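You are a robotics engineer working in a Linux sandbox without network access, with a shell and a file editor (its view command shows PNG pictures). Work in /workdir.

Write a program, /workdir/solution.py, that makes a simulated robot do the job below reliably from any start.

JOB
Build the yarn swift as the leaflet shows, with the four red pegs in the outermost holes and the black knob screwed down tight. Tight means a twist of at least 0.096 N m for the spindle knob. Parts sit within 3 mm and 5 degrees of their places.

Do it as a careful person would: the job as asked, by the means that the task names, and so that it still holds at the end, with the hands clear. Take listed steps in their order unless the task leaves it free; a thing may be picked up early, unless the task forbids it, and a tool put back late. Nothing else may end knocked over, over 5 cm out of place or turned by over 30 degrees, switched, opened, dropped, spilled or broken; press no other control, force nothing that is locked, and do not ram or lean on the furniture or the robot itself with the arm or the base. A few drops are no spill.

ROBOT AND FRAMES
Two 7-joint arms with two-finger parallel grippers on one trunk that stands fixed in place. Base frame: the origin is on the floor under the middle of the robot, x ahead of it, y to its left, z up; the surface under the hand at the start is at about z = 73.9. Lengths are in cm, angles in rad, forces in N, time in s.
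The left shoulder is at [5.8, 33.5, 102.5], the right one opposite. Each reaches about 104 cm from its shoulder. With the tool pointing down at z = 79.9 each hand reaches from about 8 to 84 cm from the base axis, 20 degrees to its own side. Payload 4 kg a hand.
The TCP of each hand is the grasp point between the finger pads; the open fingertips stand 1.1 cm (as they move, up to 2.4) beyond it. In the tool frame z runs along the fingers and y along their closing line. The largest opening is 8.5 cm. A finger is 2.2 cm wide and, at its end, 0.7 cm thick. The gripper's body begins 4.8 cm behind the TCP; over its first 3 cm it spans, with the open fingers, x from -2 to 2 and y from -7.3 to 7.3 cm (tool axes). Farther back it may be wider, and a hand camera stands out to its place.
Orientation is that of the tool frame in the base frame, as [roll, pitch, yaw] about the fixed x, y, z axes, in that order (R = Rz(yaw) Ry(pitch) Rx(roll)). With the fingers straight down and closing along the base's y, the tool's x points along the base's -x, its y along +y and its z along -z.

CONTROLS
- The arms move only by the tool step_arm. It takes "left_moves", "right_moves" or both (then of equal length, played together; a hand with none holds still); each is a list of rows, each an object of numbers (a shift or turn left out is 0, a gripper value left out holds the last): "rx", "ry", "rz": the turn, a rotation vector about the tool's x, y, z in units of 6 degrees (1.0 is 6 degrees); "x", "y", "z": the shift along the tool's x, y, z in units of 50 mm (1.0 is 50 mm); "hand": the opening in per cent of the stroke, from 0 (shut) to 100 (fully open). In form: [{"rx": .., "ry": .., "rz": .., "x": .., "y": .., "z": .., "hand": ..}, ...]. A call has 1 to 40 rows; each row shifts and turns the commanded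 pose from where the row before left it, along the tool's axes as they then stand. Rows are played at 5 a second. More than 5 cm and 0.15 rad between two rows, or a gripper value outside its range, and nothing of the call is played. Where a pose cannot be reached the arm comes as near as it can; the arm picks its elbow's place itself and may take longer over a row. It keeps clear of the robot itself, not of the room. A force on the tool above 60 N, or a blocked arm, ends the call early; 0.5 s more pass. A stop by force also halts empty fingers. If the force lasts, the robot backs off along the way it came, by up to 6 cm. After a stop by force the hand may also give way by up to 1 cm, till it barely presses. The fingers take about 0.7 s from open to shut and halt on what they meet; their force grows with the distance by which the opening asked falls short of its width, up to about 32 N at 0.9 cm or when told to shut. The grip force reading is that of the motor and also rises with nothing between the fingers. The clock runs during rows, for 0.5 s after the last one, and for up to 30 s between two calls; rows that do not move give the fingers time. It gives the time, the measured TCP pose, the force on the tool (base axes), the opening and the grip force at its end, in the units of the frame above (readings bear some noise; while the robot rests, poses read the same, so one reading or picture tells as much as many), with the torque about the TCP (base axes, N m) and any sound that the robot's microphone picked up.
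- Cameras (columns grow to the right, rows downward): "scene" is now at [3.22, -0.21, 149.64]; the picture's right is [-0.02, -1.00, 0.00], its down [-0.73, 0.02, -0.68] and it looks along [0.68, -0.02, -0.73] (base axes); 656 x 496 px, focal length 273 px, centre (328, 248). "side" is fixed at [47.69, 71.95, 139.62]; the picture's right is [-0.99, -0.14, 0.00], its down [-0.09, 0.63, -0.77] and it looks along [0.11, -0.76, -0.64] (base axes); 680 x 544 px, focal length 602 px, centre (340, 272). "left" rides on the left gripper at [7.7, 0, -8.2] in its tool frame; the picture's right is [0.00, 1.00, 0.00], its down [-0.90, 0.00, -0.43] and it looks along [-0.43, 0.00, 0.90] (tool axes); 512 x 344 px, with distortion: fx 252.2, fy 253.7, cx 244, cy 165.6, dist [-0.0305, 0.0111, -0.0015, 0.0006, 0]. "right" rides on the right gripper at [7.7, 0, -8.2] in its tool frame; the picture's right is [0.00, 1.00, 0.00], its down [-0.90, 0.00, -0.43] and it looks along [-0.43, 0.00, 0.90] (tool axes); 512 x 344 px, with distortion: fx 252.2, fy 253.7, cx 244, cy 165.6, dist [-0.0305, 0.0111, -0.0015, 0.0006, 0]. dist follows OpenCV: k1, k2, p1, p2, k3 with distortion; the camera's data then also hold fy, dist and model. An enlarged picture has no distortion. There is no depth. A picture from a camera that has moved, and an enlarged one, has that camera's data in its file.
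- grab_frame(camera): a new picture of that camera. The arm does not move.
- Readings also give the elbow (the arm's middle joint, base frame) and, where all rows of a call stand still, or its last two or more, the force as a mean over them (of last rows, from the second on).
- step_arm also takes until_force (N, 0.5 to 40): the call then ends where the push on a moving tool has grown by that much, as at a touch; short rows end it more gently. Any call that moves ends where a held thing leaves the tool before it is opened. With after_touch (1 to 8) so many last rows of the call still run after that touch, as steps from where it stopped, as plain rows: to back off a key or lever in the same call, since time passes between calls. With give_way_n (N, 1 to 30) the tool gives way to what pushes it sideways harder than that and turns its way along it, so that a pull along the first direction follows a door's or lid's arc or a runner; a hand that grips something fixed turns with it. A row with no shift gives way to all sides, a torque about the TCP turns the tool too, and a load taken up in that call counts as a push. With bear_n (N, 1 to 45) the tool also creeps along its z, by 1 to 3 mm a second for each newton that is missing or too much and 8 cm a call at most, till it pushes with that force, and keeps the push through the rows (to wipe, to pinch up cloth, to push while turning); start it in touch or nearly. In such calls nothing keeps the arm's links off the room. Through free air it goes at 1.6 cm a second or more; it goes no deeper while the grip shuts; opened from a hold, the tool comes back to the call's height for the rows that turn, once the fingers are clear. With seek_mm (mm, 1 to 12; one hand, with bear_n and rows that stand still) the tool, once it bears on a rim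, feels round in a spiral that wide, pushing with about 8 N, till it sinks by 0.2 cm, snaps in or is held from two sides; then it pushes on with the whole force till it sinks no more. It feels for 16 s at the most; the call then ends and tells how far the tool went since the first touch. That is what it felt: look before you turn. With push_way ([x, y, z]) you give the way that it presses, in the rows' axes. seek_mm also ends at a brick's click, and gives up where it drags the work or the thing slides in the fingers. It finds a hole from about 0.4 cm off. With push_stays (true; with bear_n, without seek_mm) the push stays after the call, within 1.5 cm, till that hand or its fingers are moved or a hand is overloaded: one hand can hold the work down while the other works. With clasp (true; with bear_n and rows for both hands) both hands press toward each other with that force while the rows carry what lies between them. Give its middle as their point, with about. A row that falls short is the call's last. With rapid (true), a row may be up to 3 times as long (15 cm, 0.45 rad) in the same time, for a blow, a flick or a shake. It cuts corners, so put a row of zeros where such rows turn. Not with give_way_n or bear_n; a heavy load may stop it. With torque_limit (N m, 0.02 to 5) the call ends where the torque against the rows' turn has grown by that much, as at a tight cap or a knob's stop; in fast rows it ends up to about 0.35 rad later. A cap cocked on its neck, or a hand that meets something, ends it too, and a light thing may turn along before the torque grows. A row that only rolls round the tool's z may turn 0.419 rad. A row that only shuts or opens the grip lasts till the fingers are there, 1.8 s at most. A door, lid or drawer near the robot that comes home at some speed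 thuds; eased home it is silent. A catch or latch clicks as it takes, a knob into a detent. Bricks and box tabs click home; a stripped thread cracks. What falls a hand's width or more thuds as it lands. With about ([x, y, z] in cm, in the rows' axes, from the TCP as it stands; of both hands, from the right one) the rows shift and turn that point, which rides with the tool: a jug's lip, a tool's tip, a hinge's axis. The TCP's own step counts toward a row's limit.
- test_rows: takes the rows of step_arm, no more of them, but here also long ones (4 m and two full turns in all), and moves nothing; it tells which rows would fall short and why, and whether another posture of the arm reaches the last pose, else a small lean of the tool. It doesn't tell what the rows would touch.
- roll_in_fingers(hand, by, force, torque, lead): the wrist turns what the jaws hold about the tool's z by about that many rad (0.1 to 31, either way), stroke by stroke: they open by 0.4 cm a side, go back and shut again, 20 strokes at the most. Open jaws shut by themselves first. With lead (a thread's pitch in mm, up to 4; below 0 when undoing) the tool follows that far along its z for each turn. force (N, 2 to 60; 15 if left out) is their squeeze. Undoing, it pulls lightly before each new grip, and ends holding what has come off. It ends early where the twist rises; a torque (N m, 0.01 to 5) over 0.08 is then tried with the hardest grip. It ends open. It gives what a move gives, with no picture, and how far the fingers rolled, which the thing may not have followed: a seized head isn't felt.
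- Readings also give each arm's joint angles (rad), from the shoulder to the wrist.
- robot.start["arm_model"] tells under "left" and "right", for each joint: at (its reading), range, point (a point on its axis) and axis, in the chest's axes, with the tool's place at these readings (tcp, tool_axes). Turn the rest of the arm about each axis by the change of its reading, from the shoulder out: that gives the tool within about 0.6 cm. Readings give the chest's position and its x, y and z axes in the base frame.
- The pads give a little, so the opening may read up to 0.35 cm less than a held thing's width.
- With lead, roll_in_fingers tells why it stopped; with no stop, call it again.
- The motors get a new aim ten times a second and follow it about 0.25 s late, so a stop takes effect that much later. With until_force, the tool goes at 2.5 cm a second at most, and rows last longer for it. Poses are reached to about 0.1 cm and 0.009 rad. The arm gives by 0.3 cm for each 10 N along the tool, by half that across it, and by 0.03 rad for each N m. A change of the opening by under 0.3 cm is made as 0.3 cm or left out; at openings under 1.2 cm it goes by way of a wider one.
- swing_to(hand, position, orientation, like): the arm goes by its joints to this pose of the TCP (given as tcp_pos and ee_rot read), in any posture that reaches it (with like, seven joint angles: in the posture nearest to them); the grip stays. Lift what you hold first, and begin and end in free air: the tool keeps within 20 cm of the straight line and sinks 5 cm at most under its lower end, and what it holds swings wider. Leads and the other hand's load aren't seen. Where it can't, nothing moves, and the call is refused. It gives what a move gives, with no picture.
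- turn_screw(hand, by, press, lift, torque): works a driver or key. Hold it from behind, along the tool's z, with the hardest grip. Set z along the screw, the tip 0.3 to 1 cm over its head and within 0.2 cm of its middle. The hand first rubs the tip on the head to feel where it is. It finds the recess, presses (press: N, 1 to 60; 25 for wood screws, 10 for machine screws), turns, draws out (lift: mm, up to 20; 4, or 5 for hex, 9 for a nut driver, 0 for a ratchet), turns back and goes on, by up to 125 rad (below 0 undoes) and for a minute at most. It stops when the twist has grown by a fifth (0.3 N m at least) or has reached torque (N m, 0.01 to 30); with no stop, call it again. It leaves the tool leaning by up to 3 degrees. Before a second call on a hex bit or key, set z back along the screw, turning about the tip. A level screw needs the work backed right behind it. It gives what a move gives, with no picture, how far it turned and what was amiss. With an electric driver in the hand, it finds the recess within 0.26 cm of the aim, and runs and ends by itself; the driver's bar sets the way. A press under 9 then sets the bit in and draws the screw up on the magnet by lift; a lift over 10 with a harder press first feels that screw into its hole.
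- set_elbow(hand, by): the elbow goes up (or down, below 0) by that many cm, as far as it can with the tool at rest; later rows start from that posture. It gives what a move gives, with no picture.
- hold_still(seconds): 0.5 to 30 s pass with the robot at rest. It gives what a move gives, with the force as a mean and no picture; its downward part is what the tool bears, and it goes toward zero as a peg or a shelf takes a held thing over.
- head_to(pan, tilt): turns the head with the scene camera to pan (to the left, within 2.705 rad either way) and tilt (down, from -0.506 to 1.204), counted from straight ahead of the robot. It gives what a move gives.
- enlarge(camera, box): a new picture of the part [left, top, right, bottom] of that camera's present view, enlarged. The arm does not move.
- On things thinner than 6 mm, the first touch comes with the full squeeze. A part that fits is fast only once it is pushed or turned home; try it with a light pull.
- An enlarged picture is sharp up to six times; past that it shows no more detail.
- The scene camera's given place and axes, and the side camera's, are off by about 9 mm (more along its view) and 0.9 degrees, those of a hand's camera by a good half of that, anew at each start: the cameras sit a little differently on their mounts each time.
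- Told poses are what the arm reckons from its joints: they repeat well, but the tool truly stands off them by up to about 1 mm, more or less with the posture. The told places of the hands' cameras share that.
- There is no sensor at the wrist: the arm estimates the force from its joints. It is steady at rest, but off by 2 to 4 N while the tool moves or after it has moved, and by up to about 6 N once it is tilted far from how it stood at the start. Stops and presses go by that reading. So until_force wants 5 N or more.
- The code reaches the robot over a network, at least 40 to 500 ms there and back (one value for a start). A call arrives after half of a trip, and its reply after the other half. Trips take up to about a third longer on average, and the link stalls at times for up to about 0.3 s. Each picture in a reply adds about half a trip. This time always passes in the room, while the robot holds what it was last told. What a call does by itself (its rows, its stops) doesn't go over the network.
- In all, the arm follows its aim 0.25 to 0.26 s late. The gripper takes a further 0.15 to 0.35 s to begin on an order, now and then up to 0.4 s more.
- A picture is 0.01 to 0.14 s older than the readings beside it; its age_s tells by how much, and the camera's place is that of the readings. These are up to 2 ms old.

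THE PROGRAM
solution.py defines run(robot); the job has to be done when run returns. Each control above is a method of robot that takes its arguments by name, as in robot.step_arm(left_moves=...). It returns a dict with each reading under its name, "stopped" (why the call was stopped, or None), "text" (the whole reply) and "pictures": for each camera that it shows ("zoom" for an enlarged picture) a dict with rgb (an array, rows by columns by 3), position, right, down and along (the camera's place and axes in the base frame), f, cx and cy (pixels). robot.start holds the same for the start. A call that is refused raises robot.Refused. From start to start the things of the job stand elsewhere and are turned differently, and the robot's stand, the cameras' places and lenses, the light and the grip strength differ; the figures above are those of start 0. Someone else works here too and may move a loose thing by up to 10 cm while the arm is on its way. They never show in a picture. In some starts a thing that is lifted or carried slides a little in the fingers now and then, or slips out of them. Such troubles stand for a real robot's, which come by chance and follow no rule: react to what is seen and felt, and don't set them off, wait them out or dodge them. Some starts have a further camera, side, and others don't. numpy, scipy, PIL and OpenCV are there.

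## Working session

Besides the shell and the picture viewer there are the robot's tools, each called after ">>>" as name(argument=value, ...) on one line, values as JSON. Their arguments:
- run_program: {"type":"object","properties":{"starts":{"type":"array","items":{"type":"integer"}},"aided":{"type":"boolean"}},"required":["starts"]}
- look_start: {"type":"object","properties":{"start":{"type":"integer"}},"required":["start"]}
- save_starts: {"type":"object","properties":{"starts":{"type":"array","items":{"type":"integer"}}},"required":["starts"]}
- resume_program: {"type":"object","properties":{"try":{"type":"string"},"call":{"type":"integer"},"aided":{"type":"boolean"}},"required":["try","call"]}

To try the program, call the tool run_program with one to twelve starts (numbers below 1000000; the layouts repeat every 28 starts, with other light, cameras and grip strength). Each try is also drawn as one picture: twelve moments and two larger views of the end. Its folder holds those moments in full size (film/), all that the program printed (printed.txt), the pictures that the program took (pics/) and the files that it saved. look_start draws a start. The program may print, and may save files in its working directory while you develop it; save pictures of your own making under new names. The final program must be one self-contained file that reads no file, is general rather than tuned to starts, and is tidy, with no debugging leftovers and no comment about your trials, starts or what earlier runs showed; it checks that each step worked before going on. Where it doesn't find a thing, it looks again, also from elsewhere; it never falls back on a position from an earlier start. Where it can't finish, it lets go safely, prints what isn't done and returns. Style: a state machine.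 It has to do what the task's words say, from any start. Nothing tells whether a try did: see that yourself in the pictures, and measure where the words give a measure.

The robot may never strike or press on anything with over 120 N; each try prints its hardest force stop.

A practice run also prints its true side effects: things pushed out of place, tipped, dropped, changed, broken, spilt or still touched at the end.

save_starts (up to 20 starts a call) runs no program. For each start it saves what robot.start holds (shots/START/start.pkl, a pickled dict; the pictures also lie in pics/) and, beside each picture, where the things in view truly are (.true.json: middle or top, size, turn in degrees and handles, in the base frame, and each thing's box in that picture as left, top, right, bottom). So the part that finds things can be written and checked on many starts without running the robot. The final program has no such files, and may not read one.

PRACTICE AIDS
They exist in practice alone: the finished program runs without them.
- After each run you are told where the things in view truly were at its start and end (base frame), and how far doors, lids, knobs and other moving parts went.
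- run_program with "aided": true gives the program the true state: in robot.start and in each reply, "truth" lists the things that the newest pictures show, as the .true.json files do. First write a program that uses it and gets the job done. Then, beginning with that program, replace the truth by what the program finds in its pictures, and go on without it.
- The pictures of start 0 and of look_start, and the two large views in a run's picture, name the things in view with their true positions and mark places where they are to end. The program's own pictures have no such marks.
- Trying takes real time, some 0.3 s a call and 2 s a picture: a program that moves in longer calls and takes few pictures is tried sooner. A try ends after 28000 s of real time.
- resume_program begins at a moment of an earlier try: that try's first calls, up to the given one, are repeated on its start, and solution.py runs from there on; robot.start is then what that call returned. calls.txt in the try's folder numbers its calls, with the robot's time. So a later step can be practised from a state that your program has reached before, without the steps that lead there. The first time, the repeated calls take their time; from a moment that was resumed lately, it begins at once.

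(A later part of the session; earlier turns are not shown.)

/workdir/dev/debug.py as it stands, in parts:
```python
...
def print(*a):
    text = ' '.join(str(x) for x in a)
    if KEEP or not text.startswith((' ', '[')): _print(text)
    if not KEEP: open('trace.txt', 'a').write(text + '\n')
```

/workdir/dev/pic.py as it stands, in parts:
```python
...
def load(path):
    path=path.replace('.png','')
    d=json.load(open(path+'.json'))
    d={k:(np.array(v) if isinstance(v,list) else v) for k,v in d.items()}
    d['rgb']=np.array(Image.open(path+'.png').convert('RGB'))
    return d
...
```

```bash
cd /workdir && cat src/b_parts.py src/c_fit.py
```

```text
# ---------------------------------------------------------------- the kit, at its nominal size

BAR_LENGTH, BAR_WIDTH, BAR_HEIGHT = 42.0, 3.05, 1.72
HOLE_PLACES, HOLE_RADIUS, BORE_RADIUS, NOTCH = (11.46, 15.28, 19.1), 0.508, 0.468, 1.6
FOOT_RADIUS, FOOT_HEIGHT, SPINDLE_TOP = 7.17, 2.26, 6.98
COLLAR_HEIGHT, KNOB_HEIGHT, PEG_HEIGHT, TENON = 1.52, 2.89, 8.56, 1.23

# Turned parts: convex pieces, each a list of (radius, height) from the bottom up.
PROFILES = {
    "foot": [[(FOOT_RADIUS, 0.58), (FOOT_RADIUS, 1.86), (6.8, FOOT_HEIGHT)],
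             [(0.38, FOOT_HEIGHT), (0.38, SPINDLE_TOP)]],
    "collar": [[(1.585, 0), (1.63, 0.05), (1.63, 1.47), (1.585, COLLAR_HEIGHT)]],
    "knob": [[(1.04, 0), (1.04, 1.53)], [(1.58, 1.53), (1.58, 2.6), (1.31, KNOB_HEIGHT)]],
    "peg": [[(0.35, 0), (0.48, 0.15), (0.48, TENON)], [(0.868, TENON), (0.727, 7.2)],
            [(0.727, 7.2), (0.895, 7.62), (0.858, 8.16), (0.49, PEG_HEIGHT)]],
    "stand": [[(3.1, -0.2), (3.1, TENON)]],  # a peg's share of the block that it comes in
}


class Part:
    """One thing of the kit; its origin is the middle of its underside."""

    def __init__(self, kind, placed, scale):
        self.kind, self.pose, self.scale = kind, placed, scale
        self.quality = 0.0

    @property
    def place(self):
        return self.pose[:3, 3]

    @property
    def axis(self):
        return self.pose[:3, 2]

    @property
    def middle(self):
        return self.world(UP * self.height / 2)

    @property
    def upright(self):
        return self.axis[2] > 0.99

    @property
    def shape(self):
        """Points all over its outside."""
        return self.world(self.skin)

    @property
    def close_up(self):
        """What a close look at it has to show."""
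        return np.vstack([self.world(self.focus), around(self.middle, max(3.0, self.height / 2))])

    def at(self, placed):
        twin = copy.copy(self)
        twin.pose = placed
        return twin

    def world(self, points):
        return carried(self.pose, np.asarray(points) * self.scale)

    def local(self, points):
        return carried(np.linalg.inv(self.pose), points) / self.scale

    def moved(self, shift=(0, 0, 0), spin=np.eye(3), about=np.zeros(3)):
        return self.at(pose(about + shift - spin @ about, spin) @ self.pose)

    def hides(self, eye, points):
        eye, points = self.local(eye), self.local(points)
        return np.any([solid.blocks(eye, points, 0.15) for solid in self.solids], axis=0)


class Turned(Part):
    """The foot, the collar, the knob or a peg."""
    SOLIDS = {kind: [Solid(np.vstack([ring(*point) for point in piece])) for piece in pieces]
              for kind, pieces in PROFILES.items()}

    def __init__(self, kind, placed, scale):
        super().__init__(kind, placed, scale)
        self.solids, self.height = self.SOLIDS[kind], PROFILES[kind][-1][-1][1]
        rings = [ring(radius, height, 8 + int(5 * radius)) for piece in PROFILES[kind]
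                 for lower, upper in zip(piece, piece[1:]) for radius, height in line(lower, upper, 1.5)]
        self.skin = np.vstack([np.zeros(3), *rings])
        self.focus = self.skin[self.skin[:, 2] < 3]

    def columns(self):
        """What it takes up, seen from above: rows of two end points, a radius and the height of the top."""
        return [[*self.world(UP * piece[0][1])[:2], *self.world(UP * piece[-1][1])[:2],
                 max(piece)[0] * self.scale, self.world(solid.corners)[:, 2].max()]
                for piece, solid in zip(PROFILES[self.kind], self.solids)]

    def headings(self):
        """The headings with which a hand can hold it, its axis lying flat between the pads."""
        if abs(self.axis[2]) > 0.99:
            return np.arange(36) * 10 * DEG
        return bearing(self.axis) + np.array([0, np.pi])

    def outline(self, view):
        """Points on the edges that the view should show, and the edges' directions."""
        eye = self.local(view.eye)
        points, tangents = [], []
        for solid in self.solids:
            pixels = view.project(self.world(solid.corners)).astype(np.float32)
            order = cv2.convexHull(pixels, returnPoints=False).ravel()
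            order = np.r_[order, order[0]]
            run = np.r_[0, np.cumsum(length(np.diff(pixels[order], axis=0)))]
            marks = np.linspace(0, run[-1], int(np.clip(run[-1] / 4, 24, 140)), endpoint=False)
            side = np.searchsorted(run, marks, "right") - 1
            first, step = solid.corners[order[side]], np.diff(solid.corners[order], axis=0)[side]
            rim = first + step * ((marks - run[side]) / np.diff(run)[side])[:, None]
            free = np.ones(len(rim), bool)
            for other in self.solids:
                if other is not solid:
                    free &= ~other.blocks(eye, rim, 0.02, beyond=9.0)
            points.append(rim[free])
            tangents.append(step[free])
        if self.kind == "collar" and not 0 < eye[2] < COLLAR_HEIGHT:
            bore = ring(BORE_RADIUS, COLLAR_HEIGHT - 0.05 if eye[2] > 0 else 0.05, 36)
            points.append(bore)
            tangents.append(np.cross(UP, bore))
        if self.kind == "peg" and eye[2] - PEG_HEIGHT > 0.4 * length(eye[:2]):
            crown = ring(0.49, PEG_HEIGHT, 30)
            points.append(crown)
            tangents.append(np.cross(UP, crown))
        return np.vstack(points), np.vstack(tangents)


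class Bar(Part):
    """One of the two arms, along its x axis: "pale" is notched above, "dark" below."""
    height = BAR_HEIGHT
    solids = [Solid(list(itertools.product((-BAR_LENGTH / 2, BAR_LENGTH / 2),
                                           (-BAR_WIDTH / 2, BAR_WIDTH / 2), (0, BAR_HEIGHT))))]
    holes = np.array([(side * x, 0, BAR_HEIGHT) for side in (-1, 1) for x in HOLE_PLACES])
    skin = np.vstack([line(corner, corner * (-1, 1, 1), 1.0) for corner in solids[0].corners[:4]])
    focus = solids[0].corners * (0.15, 1, 1)

    @property
    def heading(self):
        return bearing(self.pose[:3, 0])

    def columns(self):
        stops = self.world(line((0.5 - BAR_LENGTH / 2, 0, BAR_HEIGHT), (BAR_LENGTH / 2 - 0.5, 0, BAR_HEIGHT), 15))
        return [[*start[:2], *end[:2], BAR_WIDTH / 2 * self.scale, max(start[2], end[2])]
                for start, end in zip(stops, stops[1:])]

    def headings(self):
        return self.heading + np.array([0, np.pi])

    def outline(self, view):
        eye = self.local(view.eye)
        x, y = BAR_LENGTH / 2, BAR_WIDTH / 2
        faces = [((end * x, 0.2 - y), (end * x, y - 0.2), end * eye[0] - x) for end in (-1, 1)]
        faces += [((end * (NOTCH + 0.3), side * y), (end * (x - 0.2), side * y), side * eye[1] - y)
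                  for end in (-1, 1) for side in (-1, 1)]
        edges = [ring(HOLE_RADIUS, 0) + hole for hole in self.holes]
        if self.kind == "dark" or abs(eye[0]) < 1.3 * eye[2]:
            edges.append(ring(BORE_RADIUS, BAR_HEIGHT / 2 if self.kind == "pale" else BAR_HEIGHT))
        on_rings = sum(map(len, edges))
        for start, end, before in faces:  # of a face seen at a grazing angle, either edge may show
            heights = (0, BAR_HEIGHT) if before > 0.15 * eye[2] else (BAR_HEIGHT,) * int(before < 0.025 * eye[2])
            edges += [line((*start, height), (*end, height), 0.2) for height in heights]
        points, tangents = np.vstack(edges), np.vstack([np.gradient(edge, axis=0) for edge in edges])
        pixels_apart = np.where(np.arange(1, len(points)) < on_rings, 2.5, 10)
        run = np.cumsum(length(np.diff(view.project(self.world(points)), axis=0)) / pixels_apart)
        spaced = np.flatnonzero(np.diff(run // 1)) + 1
        return points[spaced], tangents[spaced]


def new_part(kind, placed, scale):
    return (Turned if kind in PROFILES else Bar)(kind, placed, scale)


# ---------------------------------------------------------------- the gripper

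WIDE_OPEN = 8.5
PAD = 1.1  # half the width of a finger

# For each kind: the height at which it is held, its width there, and how far the fingertips go past that.
GRIPS = {"foot": (5.0, 0.76, 2.0), "collar": (0.76, 3.26, 0.5), "knob": (2.07, 3.16, 0.7), "peg": (4.4, 1.6, 2.0),
         "pale": (0.86, BAR_WIDTH, 0.5), "dark": (0.86, BAR_WIDTH, 0.5)}
BAR_GRIP = 3.3  # an arm is held this far from its middle, so that the camera sees the spindle's hole


def fingertip(opening):
    """How far the fingertips stand beyond the TCP."""
    return np.sqrt(5.715 ** 2 - ((opening - 1.25) / 2) ** 2) - 3.315


def gripper_pieces(opening):
    """Half of the hand as prisms along the tool's x: (x from, x to, outline in y and z)."""
    pad, tip = opening / 2, fingertip(opening)
    return [
        (-PAD, PAD, [(pad, tip - 3.75), (pad, tip), (pad + 0.75, tip), (pad + 0.75, tip - 3.75)]),
        (-0.8, 0.8, [(pad + 0.7, tip - 4), (pad + 0.7, tip - 0.6), (pad + 1.4, tip - 0.6),
                     (pad + 1.7, tip - 4)]),
        (-1.5, 1.5, [(pad + 0.3, tip - 5.6), (pad + 0.3, tip - 3.6), (pad + 1.8, tip - 3.6),
                     (pad + 3.1, tip - 4.3), (7.0, -6.6), (7.0, -8)]),
        (-2.0, 2.0, [(0, -8), (0, -4.8), (3.8, -4.8), (3.8, -8)]),
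        (-3.8, 3.8, [(0, -15), (0, -7.5), (3.8, -7.5), (3.8, -15)]),
        (-5.6, -3.0, [(0, -12.3), (0, -8.5), (1.5, -8.5), (1.5, -12.3)]),
        (6.5, 10.1, [(0, -11.7), (0, -8), (1.5, -8), (1.5, -11.7)]),
        (-4.6, 8.1, [(0, -24), (0, -13.8), (5, -13.8), (5, -24)]),
    ]


def gripper_skin(opening):
    """Points all over the hand, in the tool's frame."""
    return np.array([(x, side * y, z) for back, front, outline in gripper_pieces(opening) for side in (-1, 1)
                     for start, end in zip(outline, outline[1:] + outline[:1])
                     for y, z in line(start, end, 1.6)[1:] if z > -18
                     for x in np.linspace(back, front, int((front - back) / 1.6) + 2)])


class Fingers:
    """The fingers of a hand, as something that stands in a camera's way."""

    def __init__(self, tool, opening):
        self.to_tool = np.linalg.inv(tool)
        self.solids = [Solid([(x, side * y, z) for x in (back, front) for y, z in outline])
                       for back, front, outline in gripper_pieces(opening)[:3] for side in (-1, 1)]

    def hides(self, eye, points):
        eye, points = carried(self.to_tool, eye), carried(self.to_tool, points)
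        return np.any([solid.blocks(eye, points, 0.2) for solid in self.solids], axis=0)


# ---------------------------------------------------------------- pictures and outline fitting

class View:
    """A picture without distortion, with its camera and what stands in its way."""

    def __init__(self, picture, camera):
        axes = np.c_[picture["right"], picture["down"], picture["along"]]
        self.told = pose(picture["position"], Rotation.from_matrix(axes).as_matrix())
        self.focal, self.centre = picture["f"], np.array([picture["cx"], picture["cy"]])
        self.rgb = np.sqrt(cv2.GaussianBlur(picture["rgb"].astype(np.float32) ** 2, (0, 0), 0.8))
        self.size = np.array(self.rgb.shape[1::-1])
        self.camera, self.hidden_by = camera, camera.hidden_by

    @property
    def frame(self):
        return self.told @ self.camera.error

    @property
    def eye(self):
        return self.frame[:3, 3]

    def depth(self, points):
        return (points - self.eye) @ self.frame[:3, 2]

    def project(self, points, frame=None):
        frame = self.frame if frame is None else frame
        seen = (points - frame[:3, 3]) @ frame[:3, :3]
        return seen[..., :2] / np.maximum(seen[..., 2:], 0.5) * self.focal + self.centre

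    def on_plane(self, pixels, height):
        flat = (np.asarray(pixels, float) - self.centre) / self.focal
        rays = flat @ self.frame[:3, :2].T + self.frame[:3, 2]
        return self.eye + rays * (height - self.eye[2]) / np.minimum(rays[..., 2:], -1e-3)

    def sample(self, pixels, image=None):
        return cv2.remap(self.rgb if image is None else image, pixels.astype(np.float32), None,
                         cv2.INTER_LINEAR, borderMode=cv2.BORDER_REPLICATE)

    def shows(self, points, hidden_by=()):
        pixels = self.project(points)
        shown = (self.depth(points) > 3) & np.all((pixels > 3) & (pixels < self.size - 4), axis=1)
        for thing in (*self.hidden_by, *hidden_by):
            if shown.any():
                shown[shown] = ~thing.hides(self.eye, points[shown])
        return shown


class Camera:
    """A camera of the robot; `error` is how it truly sits against its told pose."""

    def __init__(self, robot, name):
        self.robot, self.name = robot, name
        self.error, self.hidden_by = np.eye(4), []
        self.lens = View(robot.start["pictures"][name], self)
        self.told = self.lens.told

    def look(self, points=None):
        """A new view: the whole, or enlarged to show these points."""
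        size = self.lens.size
        corner, span = np.zeros(2), size
        if points is not None:
            pixels = np.clip(self.lens.project(points, self.told @ self.error), 0, size)
            span = size * np.clip(1.25 * max(np.ptp(pixels, axis=0) / size) + 0.04, 1 / 6, 1)
            corner = np.clip((pixels.min(0) + pixels.max(0) - span) / 2, 0, size - span)
        box = [int(edge) for edge in (*corner, *(corner + span))]
        view = View(self.robot.enlarge(camera=self.name, box=box)["pictures"]["zoom"], self)
        self.told = view.told
        return view


class Edges:
    """The visible outline of a part in one view, and where the picture has edges near it."""
    CONTRAST = 1.5  # grey levels a pixel

    def __init__(self, part, view, hidden_by):
        points, tangents = part.outline(view)
        shown = view.shows(part.world(points), hidden_by)
        self.view, self.points = view, points[shown]
        self.world = part.world(self.points)
        self.pixels = view.project(self.world)
        along = view.project(part.world(self.points + 0.01 * tangents[shown])) - self.pixels
        self.normals = along[:, ::-1] * (1, -1) / np.maximum(length(along), 1e-9)[:, None]
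        self.grain = view.depth(self.world) / view.focal  # cm a pixel
        self.noise = np.maximum(0.5, (0.04 if part.kind == "knob" else 0.02) / self.grain)

    def support(self, motions, trials, coarseness):
        """How well each trial, a mix of the outline's motions, lays it on edges of the right direction."""
        shrink = float(min(1, np.median(self.grain) / coarseness))
        image = cv2.resize(self.view.rgb, None, fx=shrink, fy=shrink, interpolation=cv2.INTER_AREA)
        du, dv = np.gradient(image, axis=1), np.gradient(image, axis=0)
        uu, uv, vv = (du * du).sum(2), (du * dv).sum(2), (dv * dv).sum(2)
        whole = uu + vv + 4 * self.CONTRAST ** 2
        shares = [(c * c * uu + 2 * c * s * uv + s * s * vv) / whole for c, s, _ in ring(1, 0, 24)[:12]]
        maps = np.array([cv2.GaussianBlur(np.pad(share ** 4, 1), (0, 0), 0.8) for share in shares])
        bins = np.rint(np.arctan2(*self.normals.T[::-1]) * 12 / np.pi).astype(int) % 12
        total, stride = np.zeros(len(trials)), len(bins) // 100 + 1
        for index in range(0, len(bins), stride):
            pixels = self.view.project(self.world[index] + trials @ motions[:, index])
            u, v = np.clip((pixels + 0.5) * shrink + 1, 0, np.array(image.shape[1::-1]) + 1).astype(int).T
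            total += maps[bins[index], v, u]
        return total * stride

    def match(self, reach):
        """Finds, across the outline, the likeliest edge within `reach` cm."""
        width = np.maximum(reach / self.grain, 3 * self.noise + 0.5)
        steps = np.arange(-int(width.max()) - 2, int(width.max()) + 3)
        spots = self.pixels[:, None] + steps[:, None] * self.normals[:, None]
        sideways = self.normals[:, None, ::-1] * (1.5, -1.5)
        left, right = self.view.sample(spots + sideways), self.view.sample(spots - sideways)
        light = (left ** 2 + right ** 2 + self.view.sample(spots) ** 2) / 3  # a lens blurs light, not grey levels
        across = length(np.gradient(light, axis=1)) / np.sqrt(4 * light.mean((1, 2)) + 1)[:, None]
        peak = (across[:, 1:-1] > across[:, :-2]) & (across[:, 1:-1] >= across[:, 2:])
        peak &= (across > np.maximum(self.CONTRAST, length(left - right) / 2))[:, 1:-1]
        merit = peak * np.sqrt(across[:, 1:-1]) * np.maximum(0, 1.2 - (steps[1:-1] / width[:, None]) ** 2)
        rows, best = np.arange(len(merit)), merit.argmax(1) + 1
        before, top, after = (across[rows, best + k] for k in (-1, 0, 1))
        offset = steps[best] + 0.5 * (after - before) / np.maximum(2 * top - before - after, 1e-6)
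        self.found = merit.max(1) > 0
        self.targets = self.pixels + np.where(self.found, offset, 0)[:, None] * self.normals
        return self

    def errors(self, part):
        miss = self.view.project(part.world(self.points)) - self.targets
        return (miss * self.normals).sum(1) / self.noise


def likely_changes(outlines, moved, spread, count):
    """Searches a grid over all that `spread` allows for the few best changes of pose."""
    motions = [np.array([moved(step).world(edges.points) - edges.world for step in np.diag(spread) * 1e-3]) * 1e3
               for edges in outlines]
    across = np.hstack([((edges.view.project(edges.world + motion * 1e-3) - edges.pixels) * edges.normals).sum(2)
                        * edges.grain * 1e3 for edges, motion in zip(outlines, motions)])
    sizes, ways = np.linalg.eigh(across @ across.T / across.shape[1])
    sizes = np.sqrt(np.maximum(sizes, 1e-12))
    coarseness = max(0.04, 0.7 * np.median(outlines[0].grain))
    while np.prod(2 * (2.5 * sizes // coarseness) + 1) > 30000:
        coarseness *= 1.15
    grid = np.stack(np.meshgrid(*[np.arange(-n, n + 1) for n in 2.5 * sizes // coarseness]), -1).reshape(-1, 6)
    grid = grid[length(grid * coarseness / sizes) < 2.7]
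    trials = (grid * coarseness / sizes) @ ways.T
    score = sum(edges.support(motion, trials, coarseness * 1.2) for edges, motion in zip(outlines, motions))
    best = []
    while len(best) < count and score.max() > 0:
        best.append(trials[score.argmax()] * spread)
        score[length(grid - grid[score.argmax()]) < 2.5] = 0
    return best


def fit(part, views, shift, tilt=(0, 0, 0), axes=np.eye(3), about=None, hidden_by=(), tries=3):
    """The part, moved so that its outline lies on the views' edges; the share that does is its quality.

    `shift` and `tilt` tell how far it may be off along and about `axes`, which stand at `about`.
    """
    about = part.middle if about is None else about
    spread = np.r_[shift, tilt]

    def moved(change):
        return part.moved(axes @ change[:3], turn(axes @ change[3:]), about)

    def outlines(change):
        every = [Edges(moved(change), view, hidden_by) for view in views]
        return [edges for edges in every if len(edges.points) >= 12]

    def refined(change):
        for width in (0.2, 0.14, 0.1, 0.06, 0.06):
            matches = [edges.match(width) for edges in outlines(change)]
            if not matches:
                return 0.0, change
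            found, ease = np.concatenate([edges.found for edges in matches]), width / 0.06

            def errors(trial):
                there = moved(trial)
                return np.concatenate([edges.errors(there) for edges in matches]) / ease, found * 0.2 * ease ** 2

            change = solve(errors, spread, change, rounds=2)
        return np.mean(found / (1 + (errors(change)[0] / 2) ** 4)), change

    def merit(outcome):
        return outcome[0] - 0.01 * np.sum((outcome[1] / np.maximum(spread, 1e-9)) ** 2)

    first = outlines(np.zeros(6))
    starts = [np.zeros(6)] + (likely_changes(first, moved, spread, tries) if first and tries else [])
    quality, change = max(map(refined, starts), key=merit)
    result = moved(change)
    result.quality = float(quality)
    return result
```

```bash
cd /workdir && cat src/d_calib.py src/e_find.py dev/debug.py dev/mk.sh dev/ed.py
```

```text
# ---------------------------------------------------------------- calibration

def calibrate_hand(camera, seen, bar):
    """Sets the camera's error so that the edges seen in its views agree on the bar.

    Returns the bar with its true scale; its quality is the worst view's agreement.
    """
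    found = np.concatenate([edges.found for edges in seen])

    def adjusted(change):
        camera.error = pose(change[:3], turn(change[3:6]))
        there = bar.moved(change[6:9], turn(UP * change[9]), bar.place)
        there.scale = bar.scale * (1 + change[10])
        return there

    change = np.zeros(11)
    for ease in (60, 20, 6, 2):
        def errors(trial):
            there = adjusted(trial)
            return np.concatenate([edges.errors(there) for edges in seen]) / ease, found * 0.04 * ease ** 2

        change = solve(errors, [0.4, 0.4, 0.8] + [0.5 * DEG] * 3 + [2, 2, 2, 3 * DEG, 0.04], change)
    result = adjusted(change)
    result.quality = float(min(np.mean(abs(edges.errors(result)[edges.found]) < 4) for edges in seen))
    return result


def calibrate_head(view, sightings, bars):
    """Sets the camera's error so that the bars, as it saw them, come to lie where the hands measured them."""
    pixels = view.project(np.vstack([sighting.world(Bar.holes) for sighting in sightings]))
    holes = np.vstack([bar.world(Bar.holes * np.sign(np.cos(bar.heading - sighting.heading) * np.r_[1, 0, 0] + UP))
                       for bar, sighting in zip(bars, sightings)])

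    def errors(change):
        frame = view.told @ pose(change[:3], turn(change[3:]))
        miss = (view.project(holes, frame) - pixels) * view.depth(holes)[:, None] / view.focal
        return miss.ravel() / ease, ease ** 2 * 30

    change = None
    for ease in (3, 0.3):
        change = solve(errors, [0.6, 0.6, 1.2] + [0.6 * DEG] * 3, change)
    view.camera.error = pose(change[:3], turn(change[3:]))


# ---------------------------------------------------------------- the work place

CELL = 0.25  # cm a pixel in views from above
TRAY_HALF, RIM_HEIGHT, RIM_WIDTH, TRAY_FLOOR = (15.0, 40.5), 0.45, 0.9, 0.6
BEHIND_TRAY = 15  # the hands keep within this of the tray's far side, clear of the leaflet

# Log of red over green, of blue over green and of brightness, each against the mat's: middle and spread.
COLOURS = {
    "mat": ((0, 0, 0), (0.08, 0.09, 0.5)),
    "foot": ((0.38, -0.18, 0.65), (0.17, 0.2, 0.35)),
    "pale": ((0.38, -0.16, 0.7), (0.17, 0.2, 0.35)),
    "dark": ((0.42, 0.0, 0.0), (0.2, 0.2, 0.35)),
    "collar": ((0.12, 0.22, 0.9), (0.14, 0.2, 0.4)),
    "knob": ((0.15, 0.24, -0.3), (0.14, 0.15, 0.7)),
    "peg": ((1.3, 0, -0.2), (0.42, 9, 0.9)),
}


def tones(rgb):
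    logs = np.log(rgb + 6)
    return np.stack([logs[..., 0] - logs[..., 1], logs[..., 2] - logs[..., 1], np.log(rgb.mean(-1) + 6)], -1)


def likeness(against_mat, kind):
    middle, spread = COLOURS[kind]
    return np.exp(-0.5 * length((against_mat - middle) / spread) ** 2).astype(np.float32)


def plan_grid(centre, heading, half, cell=CELL):
    """Places on a level rectangle, as a picture whose columns run along `heading`."""
    along, across = np.meshgrid(*[cell * np.arange(-int(size / cell), int(size / cell) + 1) for size in half],
                                indexing="ij")
    return centre + along[..., None] * level(heading) + across[..., None] * level(heading + np.pi / 2)


class Tray:
    """The green mat: its middle, the heading of its short side and its half sizes."""

    def __init__(self, view, height):
        grid, offsets = plan_grid((65, 0, height), 0, (40, 85)), plan_grid(np.zeros(3), 0, (50, 50))
        seen = tones(view.sample(view.project(grid)))
        self.half, best = np.array(TRAY_HALF), -np.inf
        for heading in np.arange(-40, 41, 2) * DEG:  # the mat is less red than the table round it
            margin = (self.half - abs(offsets @ turn(UP * heading))[..., :2]).min(-1)
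            inner, outer = margin > 0, (margin < 0) & (margin > -5)
            contrast = cv2.filter2D(seen[..., 0], -1, outer / outer.sum() - inner / inner.sum())
            if contrast.max() > best:
                best, self.centre, self.heading = contrast.max(), grid.reshape(-1, 3)[contrast.argmax()], heading
        mat = self.margin(grid) > 0
        for _ in range(3):
            green = likeness(seen - np.median(seen[mat], axis=0), "mat") * (self.margin(grid) > -3)
            mat = cv2.morphologyEx(green, cv2.MORPH_OPEN, np.ones((3, 3))) > 0.2
            if not mat.any():
                raise Setback("the tray is not in sight")
            corners = cv2.boxPoints(cv2.minAreaRect(grid[mat][:, :2].astype(np.float32)))
            short, long = sorted(np.diff(corners[:3], axis=0), key=length)
            self.centre, self.heading = np.r_[corners.mean(0), height], nearest(bearing(short), 0, np.pi)
            self.half = np.array([length(short), length(long)]) / 2
        if max(abs(self.half / TRAY_HALF - 1)) > 0.15:
            raise Setback("the tray is not seen whole")

    def grid(self, beyond, cell=CELL):
        return plan_grid(self.centre, self.heading, self.half + beyond, cell)

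    def margin(self, points):
        """How far inside the rim the points lie."""
        return (self.half - abs((points - self.centre) @ turn(UP * self.heading))[..., :2]).min(-1)

    def floor(self, points):
        """The height of the mat, the rim or the table under the points."""
        margin = self.margin(points)
        return self.centre[2] + np.where(margin > 0, 0, np.where(margin > -RIM_WIDTH, RIM_HEIGHT, -TRAY_FLOOR))

    def surfaced(self, part, eye):
        """A part that was fitted too deep, brought up onto the mat or the table along the line of sight."""
        sunk = self.centre[2] - TRAY_FLOOR * (self.margin(part.shape).min() < -RIM_WIDTH) - part.shape[:, 2].min()
        return part.moved((eye - part.middle) * max(sunk, 0) / (eye - part.middle)[2])


class Obstacles:
    """The tray and things on it, as upright columns to keep clear of."""

    def __init__(self, tray, things):
        rows = np.array([column for thing in things for column in thing.columns()]).reshape(-1, 6)
        self.tray, self.starts, self.runs = tray, rows[:, :2], rows[:, 2:4] - rows[:, :2]
        self.radii, self.tops = rows[:, 4], rows[:, 5]

    def beside(self, points):
        """How far each point lies outside each column, seen from above."""
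        offsets = points[:, None, :2] - self.starts
        shares = np.clip((offsets * self.runs).sum(2) / np.maximum(length(self.runs) ** 2, 1e-9), 0, 1)
        return length(offsets - shares[..., None] * self.runs) - self.radii

    def room(self, points):
        """The least gap between the points and the columns, with some allowance for sideways errors."""
        behind = self.tray.half[0] + BEHIND_TRAY - ((points - self.tray.centre) @ level(self.tray.heading)).max()
        return np.maximum(self.beside(points) - 0.25, points[:, 2:] - self.tops).min(initial=behind)

    def ground(self, points, margin=0.0):
        """The height of the highest thing under each point, or within `margin` of it."""
        return np.maximum(self.tray.floor(points), ((self.beside(points) < margin) * self.tops).max(1, initial=0))

    def rise(self, points, margin):
        """How far the points have to go up to clear everything by `margin`."""
        return max(0.0, (self.ground(points, margin) + margin - points[:, 2]).max())


# ---------------------------------------------------------------- finding things

SURE = 0.6  # the share of a part's outline that has to show

# Length, width and height of the patch that each thing makes.
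PATCHES = {"foot": (14, 14, 2), "pale": (42, 3.2, 1.5), "dark": (42, 3.2, 1.5),
           "collar": (3.2, 3.2, 1), "knob": (3.2, 3.2, 1.7), "peg": (7, 1.6, 0.9)}
LOOK_ALIKES = {"peg": "peg", "knob": "dark"}


def sure(part):
    if part.quality < SURE:
        raise Setback(f"the {part.kind} is not seen clearly")
    return part


def patches(kind, view, tray, known, count):
    """Middles and headings of the likeliest patches of the kind's colour and size, apart from known things."""
    long, wide, height = PATCHES[kind]
    mat = tray.grid(-2, 2.0).reshape(-1, 3)
    mat = mat[view.shows(mat, known)]
    if len(mat) < 10:
        return []
    image = likeness(tones(view.rgb) - np.median(tones(view.sample(view.project(mat)[None]))[0], axis=0), kind)
    for part in known:
        for corners in (part.world(solid.corners) for solid in part.solids):
            if LOOK_ALIKES.get(kind) == part.kind and view.depth(corners).min() > 3:
                cv2.fillConvexPoly(image, cv2.convexHull(view.project(corners).round().astype(np.int32)), 0)
    grid = tray.grid(15) + UP * height
    above = view.sample(view.project(grid), np.pad(image[1:-1, 1:-1], 1))
    offsets = plan_grid(np.zeros(3), tray.heading, [long / 2 + 1.75] * 2)
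    headings = np.arange(0, np.pi, wide / long / 2) if long > wide else np.zeros(1)
    scores = []
    for heading in headings:
        along, across = abs(offsets @ level(heading)), abs(offsets @ level(heading + np.pi / 2))
        outside = np.hypot(np.maximum(along - (long - wide) / 2, 0), across) - wide / 2
        inner, outer = outside < -0.2, (outside > 0.4) & (outside < 1.5)
        scores.append(cv2.filter2D(above, -1, (inner / inner.sum() - outer / outer.sum()).astype(np.float32)))
    score, way = np.max(scores, axis=0), np.argmax(scores, axis=0)
    found = []
    while len(found) < count and score.max() > 0.12:
        peak = np.unravel_index(score.argmax(), score.shape)
        found.append((grid[peak], headings[way[peak]]))
        along, across = (abs((grid - grid[peak]) @ level(found[-1][1] + quarter)) for quarter in (0, np.pi / 2))
        score[(along < 0.7 * long) & (across < wide)] = 0
    return found


def attitudes(kind, heading):
    """The ways in which a kind of thing may rest, the usual one first: its axes and the height of its middle."""
    def tipped(towards, angle=90):
        return turn(UP * towards) @ turn([0, angle * DEG, 0])

    if kind == "collar":
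        return [(np.eye(3), COLLAR_HEIGHT / 2)] + [(tipped(step * 30 * DEG), 1.63) for step in range(6)]
    if kind == "knob":
        return ([(tipped(0, angle), KNOB_HEIGHT / 2) for angle in (0, 180)]
                + [(tipped(step * 30 * DEG, 82), 1.5) for step in range(12)])
    if kind == "peg":
        return [(np.eye(3), PEG_HEIGHT / 2 + 0.1), (tipped(heading), 0.88), (tipped(heading + np.pi), 0.88)]
    return [(np.eye(3), SPINDLE_TOP / 2)] if kind == "foot" else [(tipped(heading, 0), BAR_HEIGHT / 2)]


def settle(part, views, shift, hidden_by, height=0.3):
    """Fits a part that rests somewhere near where it is thought to be."""
    spread = (shift, shift, height)
    if isinstance(part, Bar):
        tilt = np.array([3 * height, 3 * height, 3 * shift]) * DEG
        return fit(part, views, spread, tilt, part.pose[:3, :3], hidden_by=hidden_by)
    if abs(part.axis[2]) > 0.99:
        return fit(part, views, spread, hidden_by=hidden_by)
    return fit(part, views, spread, (0, 5 * DEG, 10 * DEG), turn(UP * bearing(part.axis)), hidden_by=hidden_by)


def fit_whole_bar(bar, view, shift, axes):
    """Fits a bar that may be a hole or more out of place along its length."""
    step = (HOLE_PLACES[1] - HOLE_PLACES[0]) * bar.pose[:3, 0]
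    bar = fit(bar, [view], shift, [1.2 * DEG] * 3, axes)
    others = [fit(bar.moved(side * step), [view], [0.4] * 3, [0.5 * DEG] * 3) for side in (-1, 1)]
    return max([bar, *others], key=lambda part: part.quality)


def identify(kind, patch, view, tray, scale, known):
    """The best fitting part at a patch, resting on the first surface along that line of sight."""
    spot, heading = patch
    ground = Obstacles(tray, [thing for thing in known if thing.kind in ("foot", "pale", "dark")]).ground
    best = None
    for axes, height in attitudes(kind, heading):
        part = new_part(kind, pose(axes=axes), scale)
        seen_at = PATCHES[kind][2] if kind == "foot" else height * scale
        for base in sorted({*ground(line(spot, view.on_plane(view.project(spot), spot[2] + 10), 1.0))}):
            middle = view.on_plane(view.project(spot), base + seen_at)
            if abs(ground(middle[None], 0.5)[0] - base) < 1.1:
                there = part.moved(middle + UP * (height * scale - seen_at) - part.middle)
                there = settle(there, [view], 0.7, known, 1.2 if isinstance(part, Bar) else 0.4)
                there.quality -= 0.06 * (not there.upright)
                best = there if best is None or there.quality > best.quality else best
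        if best and best.quality > 0.72:
            break
    return best


def search(camera, whole, kind, tray, scale, known, doubted=()):
    """A thing of this kind that the camera sees apart from the known ones, or None."""
    found = patches(kind, whole, tray, known, 3)
    for patch in sorted(found, key=lambda patch: any(length((patch[0] - spot)[:2]) < 3 for spot in doubted)):
        long, wide, _ = PATCHES[kind]
        ends = patch[0] + np.outer((-1, 1), level(patch[1])) * (long - wide) / 2
        view = camera.look(np.vstack([around(end, wide / 2 + 1.5) for end in ends]))
        part = identify(kind, patch, view, tray, scale, known)
        if part and part.quality > SURE - 0.05:
            return tray.surfaced(part, view.eye)
    return None


# ================================================================ DEV ONLY
import pickle, time, sys
np.set_printoptions(precision=2, suppress=True, linewidth=200)
class Rec:
    def __init__(s, robot):
        s.r, s.start, s.Refused, s.log, s.truth, s.t = robot, robot.start, robot.Refused, [], robot.start.get('truth', []), 0
        s.keep('start', {}, robot.start)
    def keep(s, name, kw, reply):
        q = dict(reply)
        q['pictures'] = {} if KEEP or name not in ('start', 'enlarge') else {k: {**{a: b for a, b in p.items() if a != 'rgb'}, 'png': cv2.imencode('.png', p['rgb'])[1]} for k, p in reply.get('pictures', {}).items()}
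        s.log.append((name, kw, q))
    def __getattr__(s, name):
        def call(**kw):
            try: reply = getattr(s.r, name)(**kw)
            except s.Refused as x:
                s.log.append((name, kw, {'refused': str(x), 'text': ''})); raise
            s.keep(name, kw, reply); s.t = reply.get('time_s', s.t)
            if reply.get('pictures'): s.truth = reply.get('truth', [])
            n = len(s.log) - 1
            if name == 'test_rows':
                if 'every row' not in reply['text']: print(f'   [{n}] test_rows:', reply['text'][:130].replace('\n', ' / '))
            elif reply.get('stopped') or 'heard' in reply.get('text', '') or name == 'roll_in_fingers':
                side = 'left' if 'left_moves' in kw or kw.get('hand') == 'left' else 'right'
                print(f'   [{n}] {name} t={s.t}', (reply.get('stopped') or '')[:90], [l for l in reply['text'].split('\n') if l.startswith(('heard', 'fingers rolled'))], reply.get(side + '_tcp_pos'), reply.get(side + '_wrist_force'), reply.get(side + '_width'))
            return reply
        return call
REC = None
FITS = []
LASTQ = []
_fit = fit
_vi, _fi = View.__init__, Fingers.__init__
def _v(s, p, c): _vi(s, p, c); s.n = len(REC.log) - 1
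def _f(s, t, o): _fi(s, t, o); s.args = (t, float(o))
View.__init__, Fingers.__init__ = _v, _f
def fit(part, views, shift, tilt=(0, 0, 0), axes=np.eye(3), about=None, hidden_by=(), tries=3):
    args = (shift, tilt, axes, about, hidden_by, tries)
    r = _fit(part, views, *args)
    who = sys._getframe(1).f_code.co_name
    if who == 'settle': who = sys._getframe(2).f_code.co_name
    ts = [t for t in REC.truth if part.kind in t['name']]
    out, e = '', 0
    if ts:
        t = min(ts, key=lambda t: length(r.middle - t['centre'])); e = length(r.middle - t["centre"])
        out = f'err {r.middle - t["centre"]} tilt {np.degrees(np.arccos(min(1, r.axis[2]))):.1f}/{t["tilt"]}'
        if isinstance(r, Bar): out += f' dyaw {np.degrees(nearest(r.heading - t["yaw"] * DEG, 0, np.pi)):.1f}'
    P = lambda p: (p.kind, p.pose.copy(), p.scale) if isinstance(p, Part) else ('fingers', *p.args)
    FITS.append(dict(n=len(REC.log) - 1, who=who, part=P(part), res=P(r), q=r.quality, shift=shift, tilt=tilt, axes=axes, about=about, hid=[P(h) for h in hidden_by], tries=tries, truth=REC.truth,
                     views=[(v.n, v.told.copy(), v.camera.name, v.camera.error.copy(), [P(h) for h in v.hidden_by]) for v in views]))
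    LASTQ.append(r.quality)
    quiet = (who in ('identify', 'fit_whole_bar') and r.quality < 0.55) or (who in ('confirm', 'follow', 'calibrate_arm', 'fit_whole_bar') and r.quality > 0.75 and (e < 0.6 or who != 'confirm'))
    if not quiet:
        print(f'   [{len(REC.log) - 1}] #{len(FITS) - 1} {who} {views[0].camera.name[0]} {part.kind} q{r.quality:.2f} moved {r.middle - part.middle} {out}')
    return r
KEEP = False
STATES = []
def traced(cls, name):
    f = getattr(cls, name)
    def g(self, *a):
        if name.upper() in State.__members__:
            print(f'[{len(REC.log) - 1}] t={REC.t} {name.upper()} {self.name} {self.arm.side}' + (f' spot {self.spot.place} axis {self.spot.axis}' if self.spot else ''))
            if self.calibrated and name not in ('insert', 'seat') and not KEEP:
                STATES.append((len(REC.log) - 1, name, plain(dict(scene=self.scene, name=self.name, spot=self.spot, arm=self.arms.index(self.arm), head=self.head.error, arms=[(a.camera.error, a.load, a.mount) for a in self.arms]))))
        r = f(self, *a)
        if name == 'best_grasp': print(f'   grasp {r[0].side} {r[1].place} h{np.degrees(r[1].heading - r[0].inward(r[1].place)):.0f} l{np.degrees(r[1].lean):.0f}')
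        if name == 'best_placing': print(f'   placing {r.place} h{np.degrees(r.heading - self.arm.inward(r.place)):.0f} l{np.degrees(r.lean):.0f}')
        if name == 'post_watcher': d = r.mouth - r.camera.told[:3, 3]; print(f'   watcher {length(d):.0f} cm, {np.degrees(nearest(bearing(d) - self.arm.stance.heading - np.pi / 2, 0, np.pi)):.0f} deg')
        if name == 'follow':
            h = self.arm.stance.heading
            print(f'   [{len(REC.log) - 1}] #{len(FITS) - 1} way {(self.aside + UP * self.entered) @ turn(UP * h)} tcpz {self.arm.tool[2, 3]:.2f} pressed {self.pressed:.2f} tip {np.degrees(self.arm.held.axis @ turn(UP * h))[:2].round(1)} q{np.array(LASTQ[-1 - isinstance(self.base, Bar):])}')
        if name == 'calibrate_arm': print(f'   => q{r.quality:.2f} scale {r.scale:.3f} err {a[0].camera.error[:3, 3]} {np.degrees(turn_vector(a[0].camera.error[:3, :3]))}', [(round(t['size'][0] / 42, 3), r.middle - t['centre']) for t in REC.truth if r.kind in t['name']])
        if name == 'height_of': print(f'   => height over seat {r:.2f}')
        return r
    setattr(cls, name, g)
def plain(x):
    if isinstance(x, Part): return ('#part', x.kind, x.pose.tolist(), float(x.scale))
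    if isinstance(x, (Scene, Tray)): return ('#obj', type(x).__name__, plain(x.__dict__))
    if isinstance(x, np.ndarray): return ('#arr', x.tolist())
    if isinstance(x, np.generic): return x.item()
    if isinstance(x, dict): return {k: plain(v) for k, v in x.items()}
    return [plain(v) for v in x] if isinstance(x, (list, tuple)) else x
def unplain(x):
    if isinstance(x, tuple):
        if x[0] == '#part': return new_part(x[1], np.array(x[2]), x[3])
        if x[0] == '#arr': return np.array(x[1])
        o = object.__new__(globals()[x[1]])
        if x[1] == 'Scene': o.__init__(None)
        o.__dict__.update(unplain(x[2])); return o
    if isinstance(x, dict): return {k: unplain(v) for k, v in x.items()}
    return [unplain(v) for v in x] if isinstance(x, list) else x
for _n in [s.name.lower() for s in State if s.name != 'END'] + ['best_grasp', 'best_placing', 'post_watcher', 'calibrate_arm']: traced(Builder, _n)
traced(Watcher, 'follow'); traced(Watcher, 'height_of')
RESUME = None
def run(robot):
    global REC, B
    if RESUME:
        robot.start.setdefault('pictures', {}).update({k: {**p, 'rgb': np.zeros(p['shape'], np.uint8)} for k, p in RESUME[2].items()})
    REC = Rec(robot)
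    try:
        B = Builder(REC)
        if RESUME:
            d = unplain(RESUME[1]); B.scene, B.name, B.spot, B.arm, B.head.error, B.calibrated = d['scene'], d['name'], d['spot'], B.arms[d['arm']], d['head'], True
            for a, (a.camera.error, a.load, a.mount) in zip(B.arms, d['arms']): a.read(robot.start)
            B.head.look()
            B.calibrate = lambda: State[RESUME[0].upper()]
        if 'prelude' in globals(): prelude(B)
        B.run()
    except Exception:
        import traceback; print(traceback.format_exc())
    finally:
        if not KEEP:
            pickle.dump(STATES, open('states.pkl', 'wb')); pickle.dump(FITS, open('fits.pkl', 'wb'))
            for i in range(0, len(REC.log), 150): pickle.dump(REC.log[i:i + 150], open(f'log{i // 150:02d}.pkl', 'wb'))
_print = print
def print(*a):
    text = ' '.join(str(x) for x in a)
    if KEEP or not text.startswith((' ', '[')): _print(text)
    if not KEEP: open('trace.txt', 'a').write(text + '\n')
#!/bin/sh
# mk.sh [dev [extra files]] : builds solution.py
cd /workdir; cat src/[a-y]_*.py > solution.py
if [ "$1" = dev ]; then shift; cat dev/debug.py "$@" >> solution.py; fi
python3 -m py_compile solution.py && wc -l solution.py
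def sub(p,a,b,n=1):
    p=p if '/' in p else __import__('glob').glob(f'/workdir/src/{p}_*.py')[0]
    s=open(p).read(); assert s.count(a)>=1 and (n==0 or s.count(a)==n),(p,s.count(a),a); open(p,'w').write(s.replace(a,b))
def cut(p,a,b,new=''):
    p=p if '/' in p else __import__('glob').glob(f'/workdir/src/{p}_*.py')[0]; s=open(p).read(); i=s.index(a); j=s.index(b,i); open(p,'w').write(s[:i]+new+s[j:])
```

```bash
cd /workdir && cat dev/rel.py dev/tt.py dev/f.py && ls runs | tail -12 && python3 - <<'E'
import pickle,glob
L=pickle.load(open(sorted(glob.glob('runs/023*13*/log0*.pkl'))[4],'rb'))
for n,k,r in L[:12]:
    print(n, list(r.get('pictures',{})), len(r.get('truth',[])))
print([t for t in L[3][2]['truth'] if 'peg' in t['name'] or 'dark' in t['name']][:2])
print(L[3][2]['text'][:900])
E
```

```text
"""rel.py PATTERN: every call in which a peg standing on the cross was thrown, and every peg release"""
import sys,pickle,glob,numpy as np,re,os
for d in sorted(glob.glob('/workdir/runs/'+sys.argv[1])):
    if not os.path.exists(d+'/trace.txt'): continue
    ways={int(m.group(1)):m.group(2) for m in re.finditer(r'\[(\d+)\] #\d+ (way.*)',open(d+'/trace.txt').read())}
    L=[(n,kw,{k:v for k,v in q.items() if k!='pictures'}) for f in sorted(glob.glob(d+'/log*.pkl')) for n,kw,q in pickle.load(open(f,'rb'))]
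    last=None; W={}
    for i,(n,kw,q) in enumerate(L):
        if n!='step_arm' or 'truth' not in q: continue
        side='left' if 'left_moves' in kw else 'right'
        T=q['truth']; bars=[t for t in T if 'arm' in t['name']]; pegs=[t for t in T if 'peg' in t['name'] and 'red' in t['name']]
        if len(bars)<2: continue
        z=bars[0]['centre'][2]; sc=bars[0]['size'][0]/42
        up=[t for t in pegs if t['tilt']<10 and abs(t['centre'][2]-z-3.9)<2 and abs(np.hypot(*np.subtract(t['centre'],bars[0]['centre'])[:2])-19.1*sc)<1]
        down=[t for t in pegs if t['tilt']>20]
        rows=kw[side+'_moves']; w=q[side+'_width']
        rel='hand' in rows[0] and 1.3<W.get(side,9)<1.9 and w>2
        W[side]=w
        yaw=[b['yaw'] for b in bars]
        if last and (rel or (len(down)>last[1] and len(up)<last[0])):
            print(d.split('/')[-1],i,'REL' if rel else 'move',f'up {last[0]}->{len(up)}','THROWN' if len(up)<last[0] else '      ','dyaw',np.subtract(yaw,last[2]),'tilt',[b['tilt'] for b in bars],f'depth {1.23*sc:.2f}',ways.get(i-1,'')[:80])
        last=len(up),len(down),yaw
"""tt.py RUN FROM TO [names]: tcp, force and truth per call"""
import sys,pickle,glob,numpy as np
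L=[e for f in sorted(glob.glob(f'/workdir/runs/{sys.argv[1]}/log*.pkl')) for e in pickle.load(open(f,'rb'))]
names=sys.argv[4:] or ['peg','arm']
last=None
for i in range(int(sys.argv[2]),min(len(L),int(sys.argv[3])+1)):
    n,kw,q=L[i]
    side='left' if 'left_moves' in kw or 'left' in (kw.get('hand'),kw.get('camera')) else 'right'
    if n=='test_rows': continue
    print(i,n,side[0],q.get('time_s'),q.get(side+'_tcp_pos'),q.get(side+'_wrist_force'),q.get(side+'_width'),(q.get('stopped') or '')[:60],list(q.get('pictures',{})),[l for l in q['text'].split('\n') if 'heard' in l])
    T=[(t['name'],t['centre'],t['yaw'],t['tilt']) for t in q.get('truth',[]) if any(k in t['name'] for k in names)]
    if T and T!=last:
        for t in T: print('       ',*t)
        last=T
"""f.py RUN ids...: draws the recorded fits (a trailing r: refit with the present source). exec me for cases()/redo()."""
exec(open('/workdir/dev/h.py').read()); np.set_printoptions(precision=2)
import functools
@functools.lru_cache(3)
def chunk(run_,k): return pickle.load(open(f'/workdir/runs/{run_}/log{k:02d}.pkl','rb'))
def entry(run_,n): return chunk(run_,n//150)[n%150]
def thing(p): return Fingers(*p[1:]) if p[0]=='fingers' else new_part(*p)
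def cases(*pats): return [dict(c,run=d.split('/')[-2],id=i) for r in pats for d in sorted(glob.glob(f'/workdir/runs/{r}/fits.pkl')) for i,c in enumerate(pickle.load(open(d,'rb')))]
def unpack(c):
    vs=[]
    for n,told,name,err,fing in c['views']:
        pic=entry(c['run'],n)[2]['pictures']['zoom']
        vs.append(View({**pic,'rgb':cv2.imdecode(pic['png'],1)},types.SimpleNamespace(name=name,error=err,hidden_by=[thing(a) for a in fing]))); vs[-1].told=told
    return thing(c['part']),vs,[thing(h) for h in c['hid']]
def redo(c,**k):
    p,vs,hid=unpack(c); a=dict(shift=c['shift'],tilt=c['tilt'],axes=c['axes'],about=c['about'],hidden_by=hid,tries=c['tries']); a.update(k)
    return fit(p,vs,**a)
def show(cs,again=False,cols=3,W=640,last=False,**k):
    ims=[];lb=[]
    for c in cs:
        p,vs,hid=unpack(c); r=redo(c,**k) if again else thing(c['res'])
        for v in vs[-1:] if last else vs: ims.append(draw(v,[r],hid,k=2 if W>700 else 1)); lb.append(f"{c['run']} #{c['id']} [{c['n']}] {c['who']} {r.kind} q{r.quality or c['q']:.2f}")
    mont(ims,min(cols,len(ims)),W=W,labels=lb)
if sys.argv[0].endswith('/f.py'):
    C=cases(sys.argv[1]); show([C[int(x)] for x in sys.argv[2:] if x.isdigit()],'r' in sys.argv,last='l' in sys.argv)
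020_start0
021_start0
021_start14
021_start3
021_start9
022_start9
023_start0
023_start12
023_start13
023_start17
023_start7
023_start9
enlarge ['zoom'] 11
step_arm [] 11
step_arm [] 11
test_rows [] 11
step_arm [] 11
step_arm [] 11
step_arm [] 12
step_arm [] 12
test_rows [] 12
step_arm [] 12
step_arm [] 12
enlarge ['zoom'] 12
[{'name': 'dark swift arm', 'centre': [65.6, 31.3, 79.2], 'size': [43.6, 3.2, 1.8], 'yaw': 38.0, 'tilt': 0, 'foot_top_z': [78.3, 80.1]}, {'name': 'red swift peg', 'centre': [77.9, 15.8, 83.3], 'size': [1.9, 1.9, 8.9], 'yaw': -79.0, 'tilt': 0, 'foot_top_z': [78.8, 87.7]}]
every row is in reach
```

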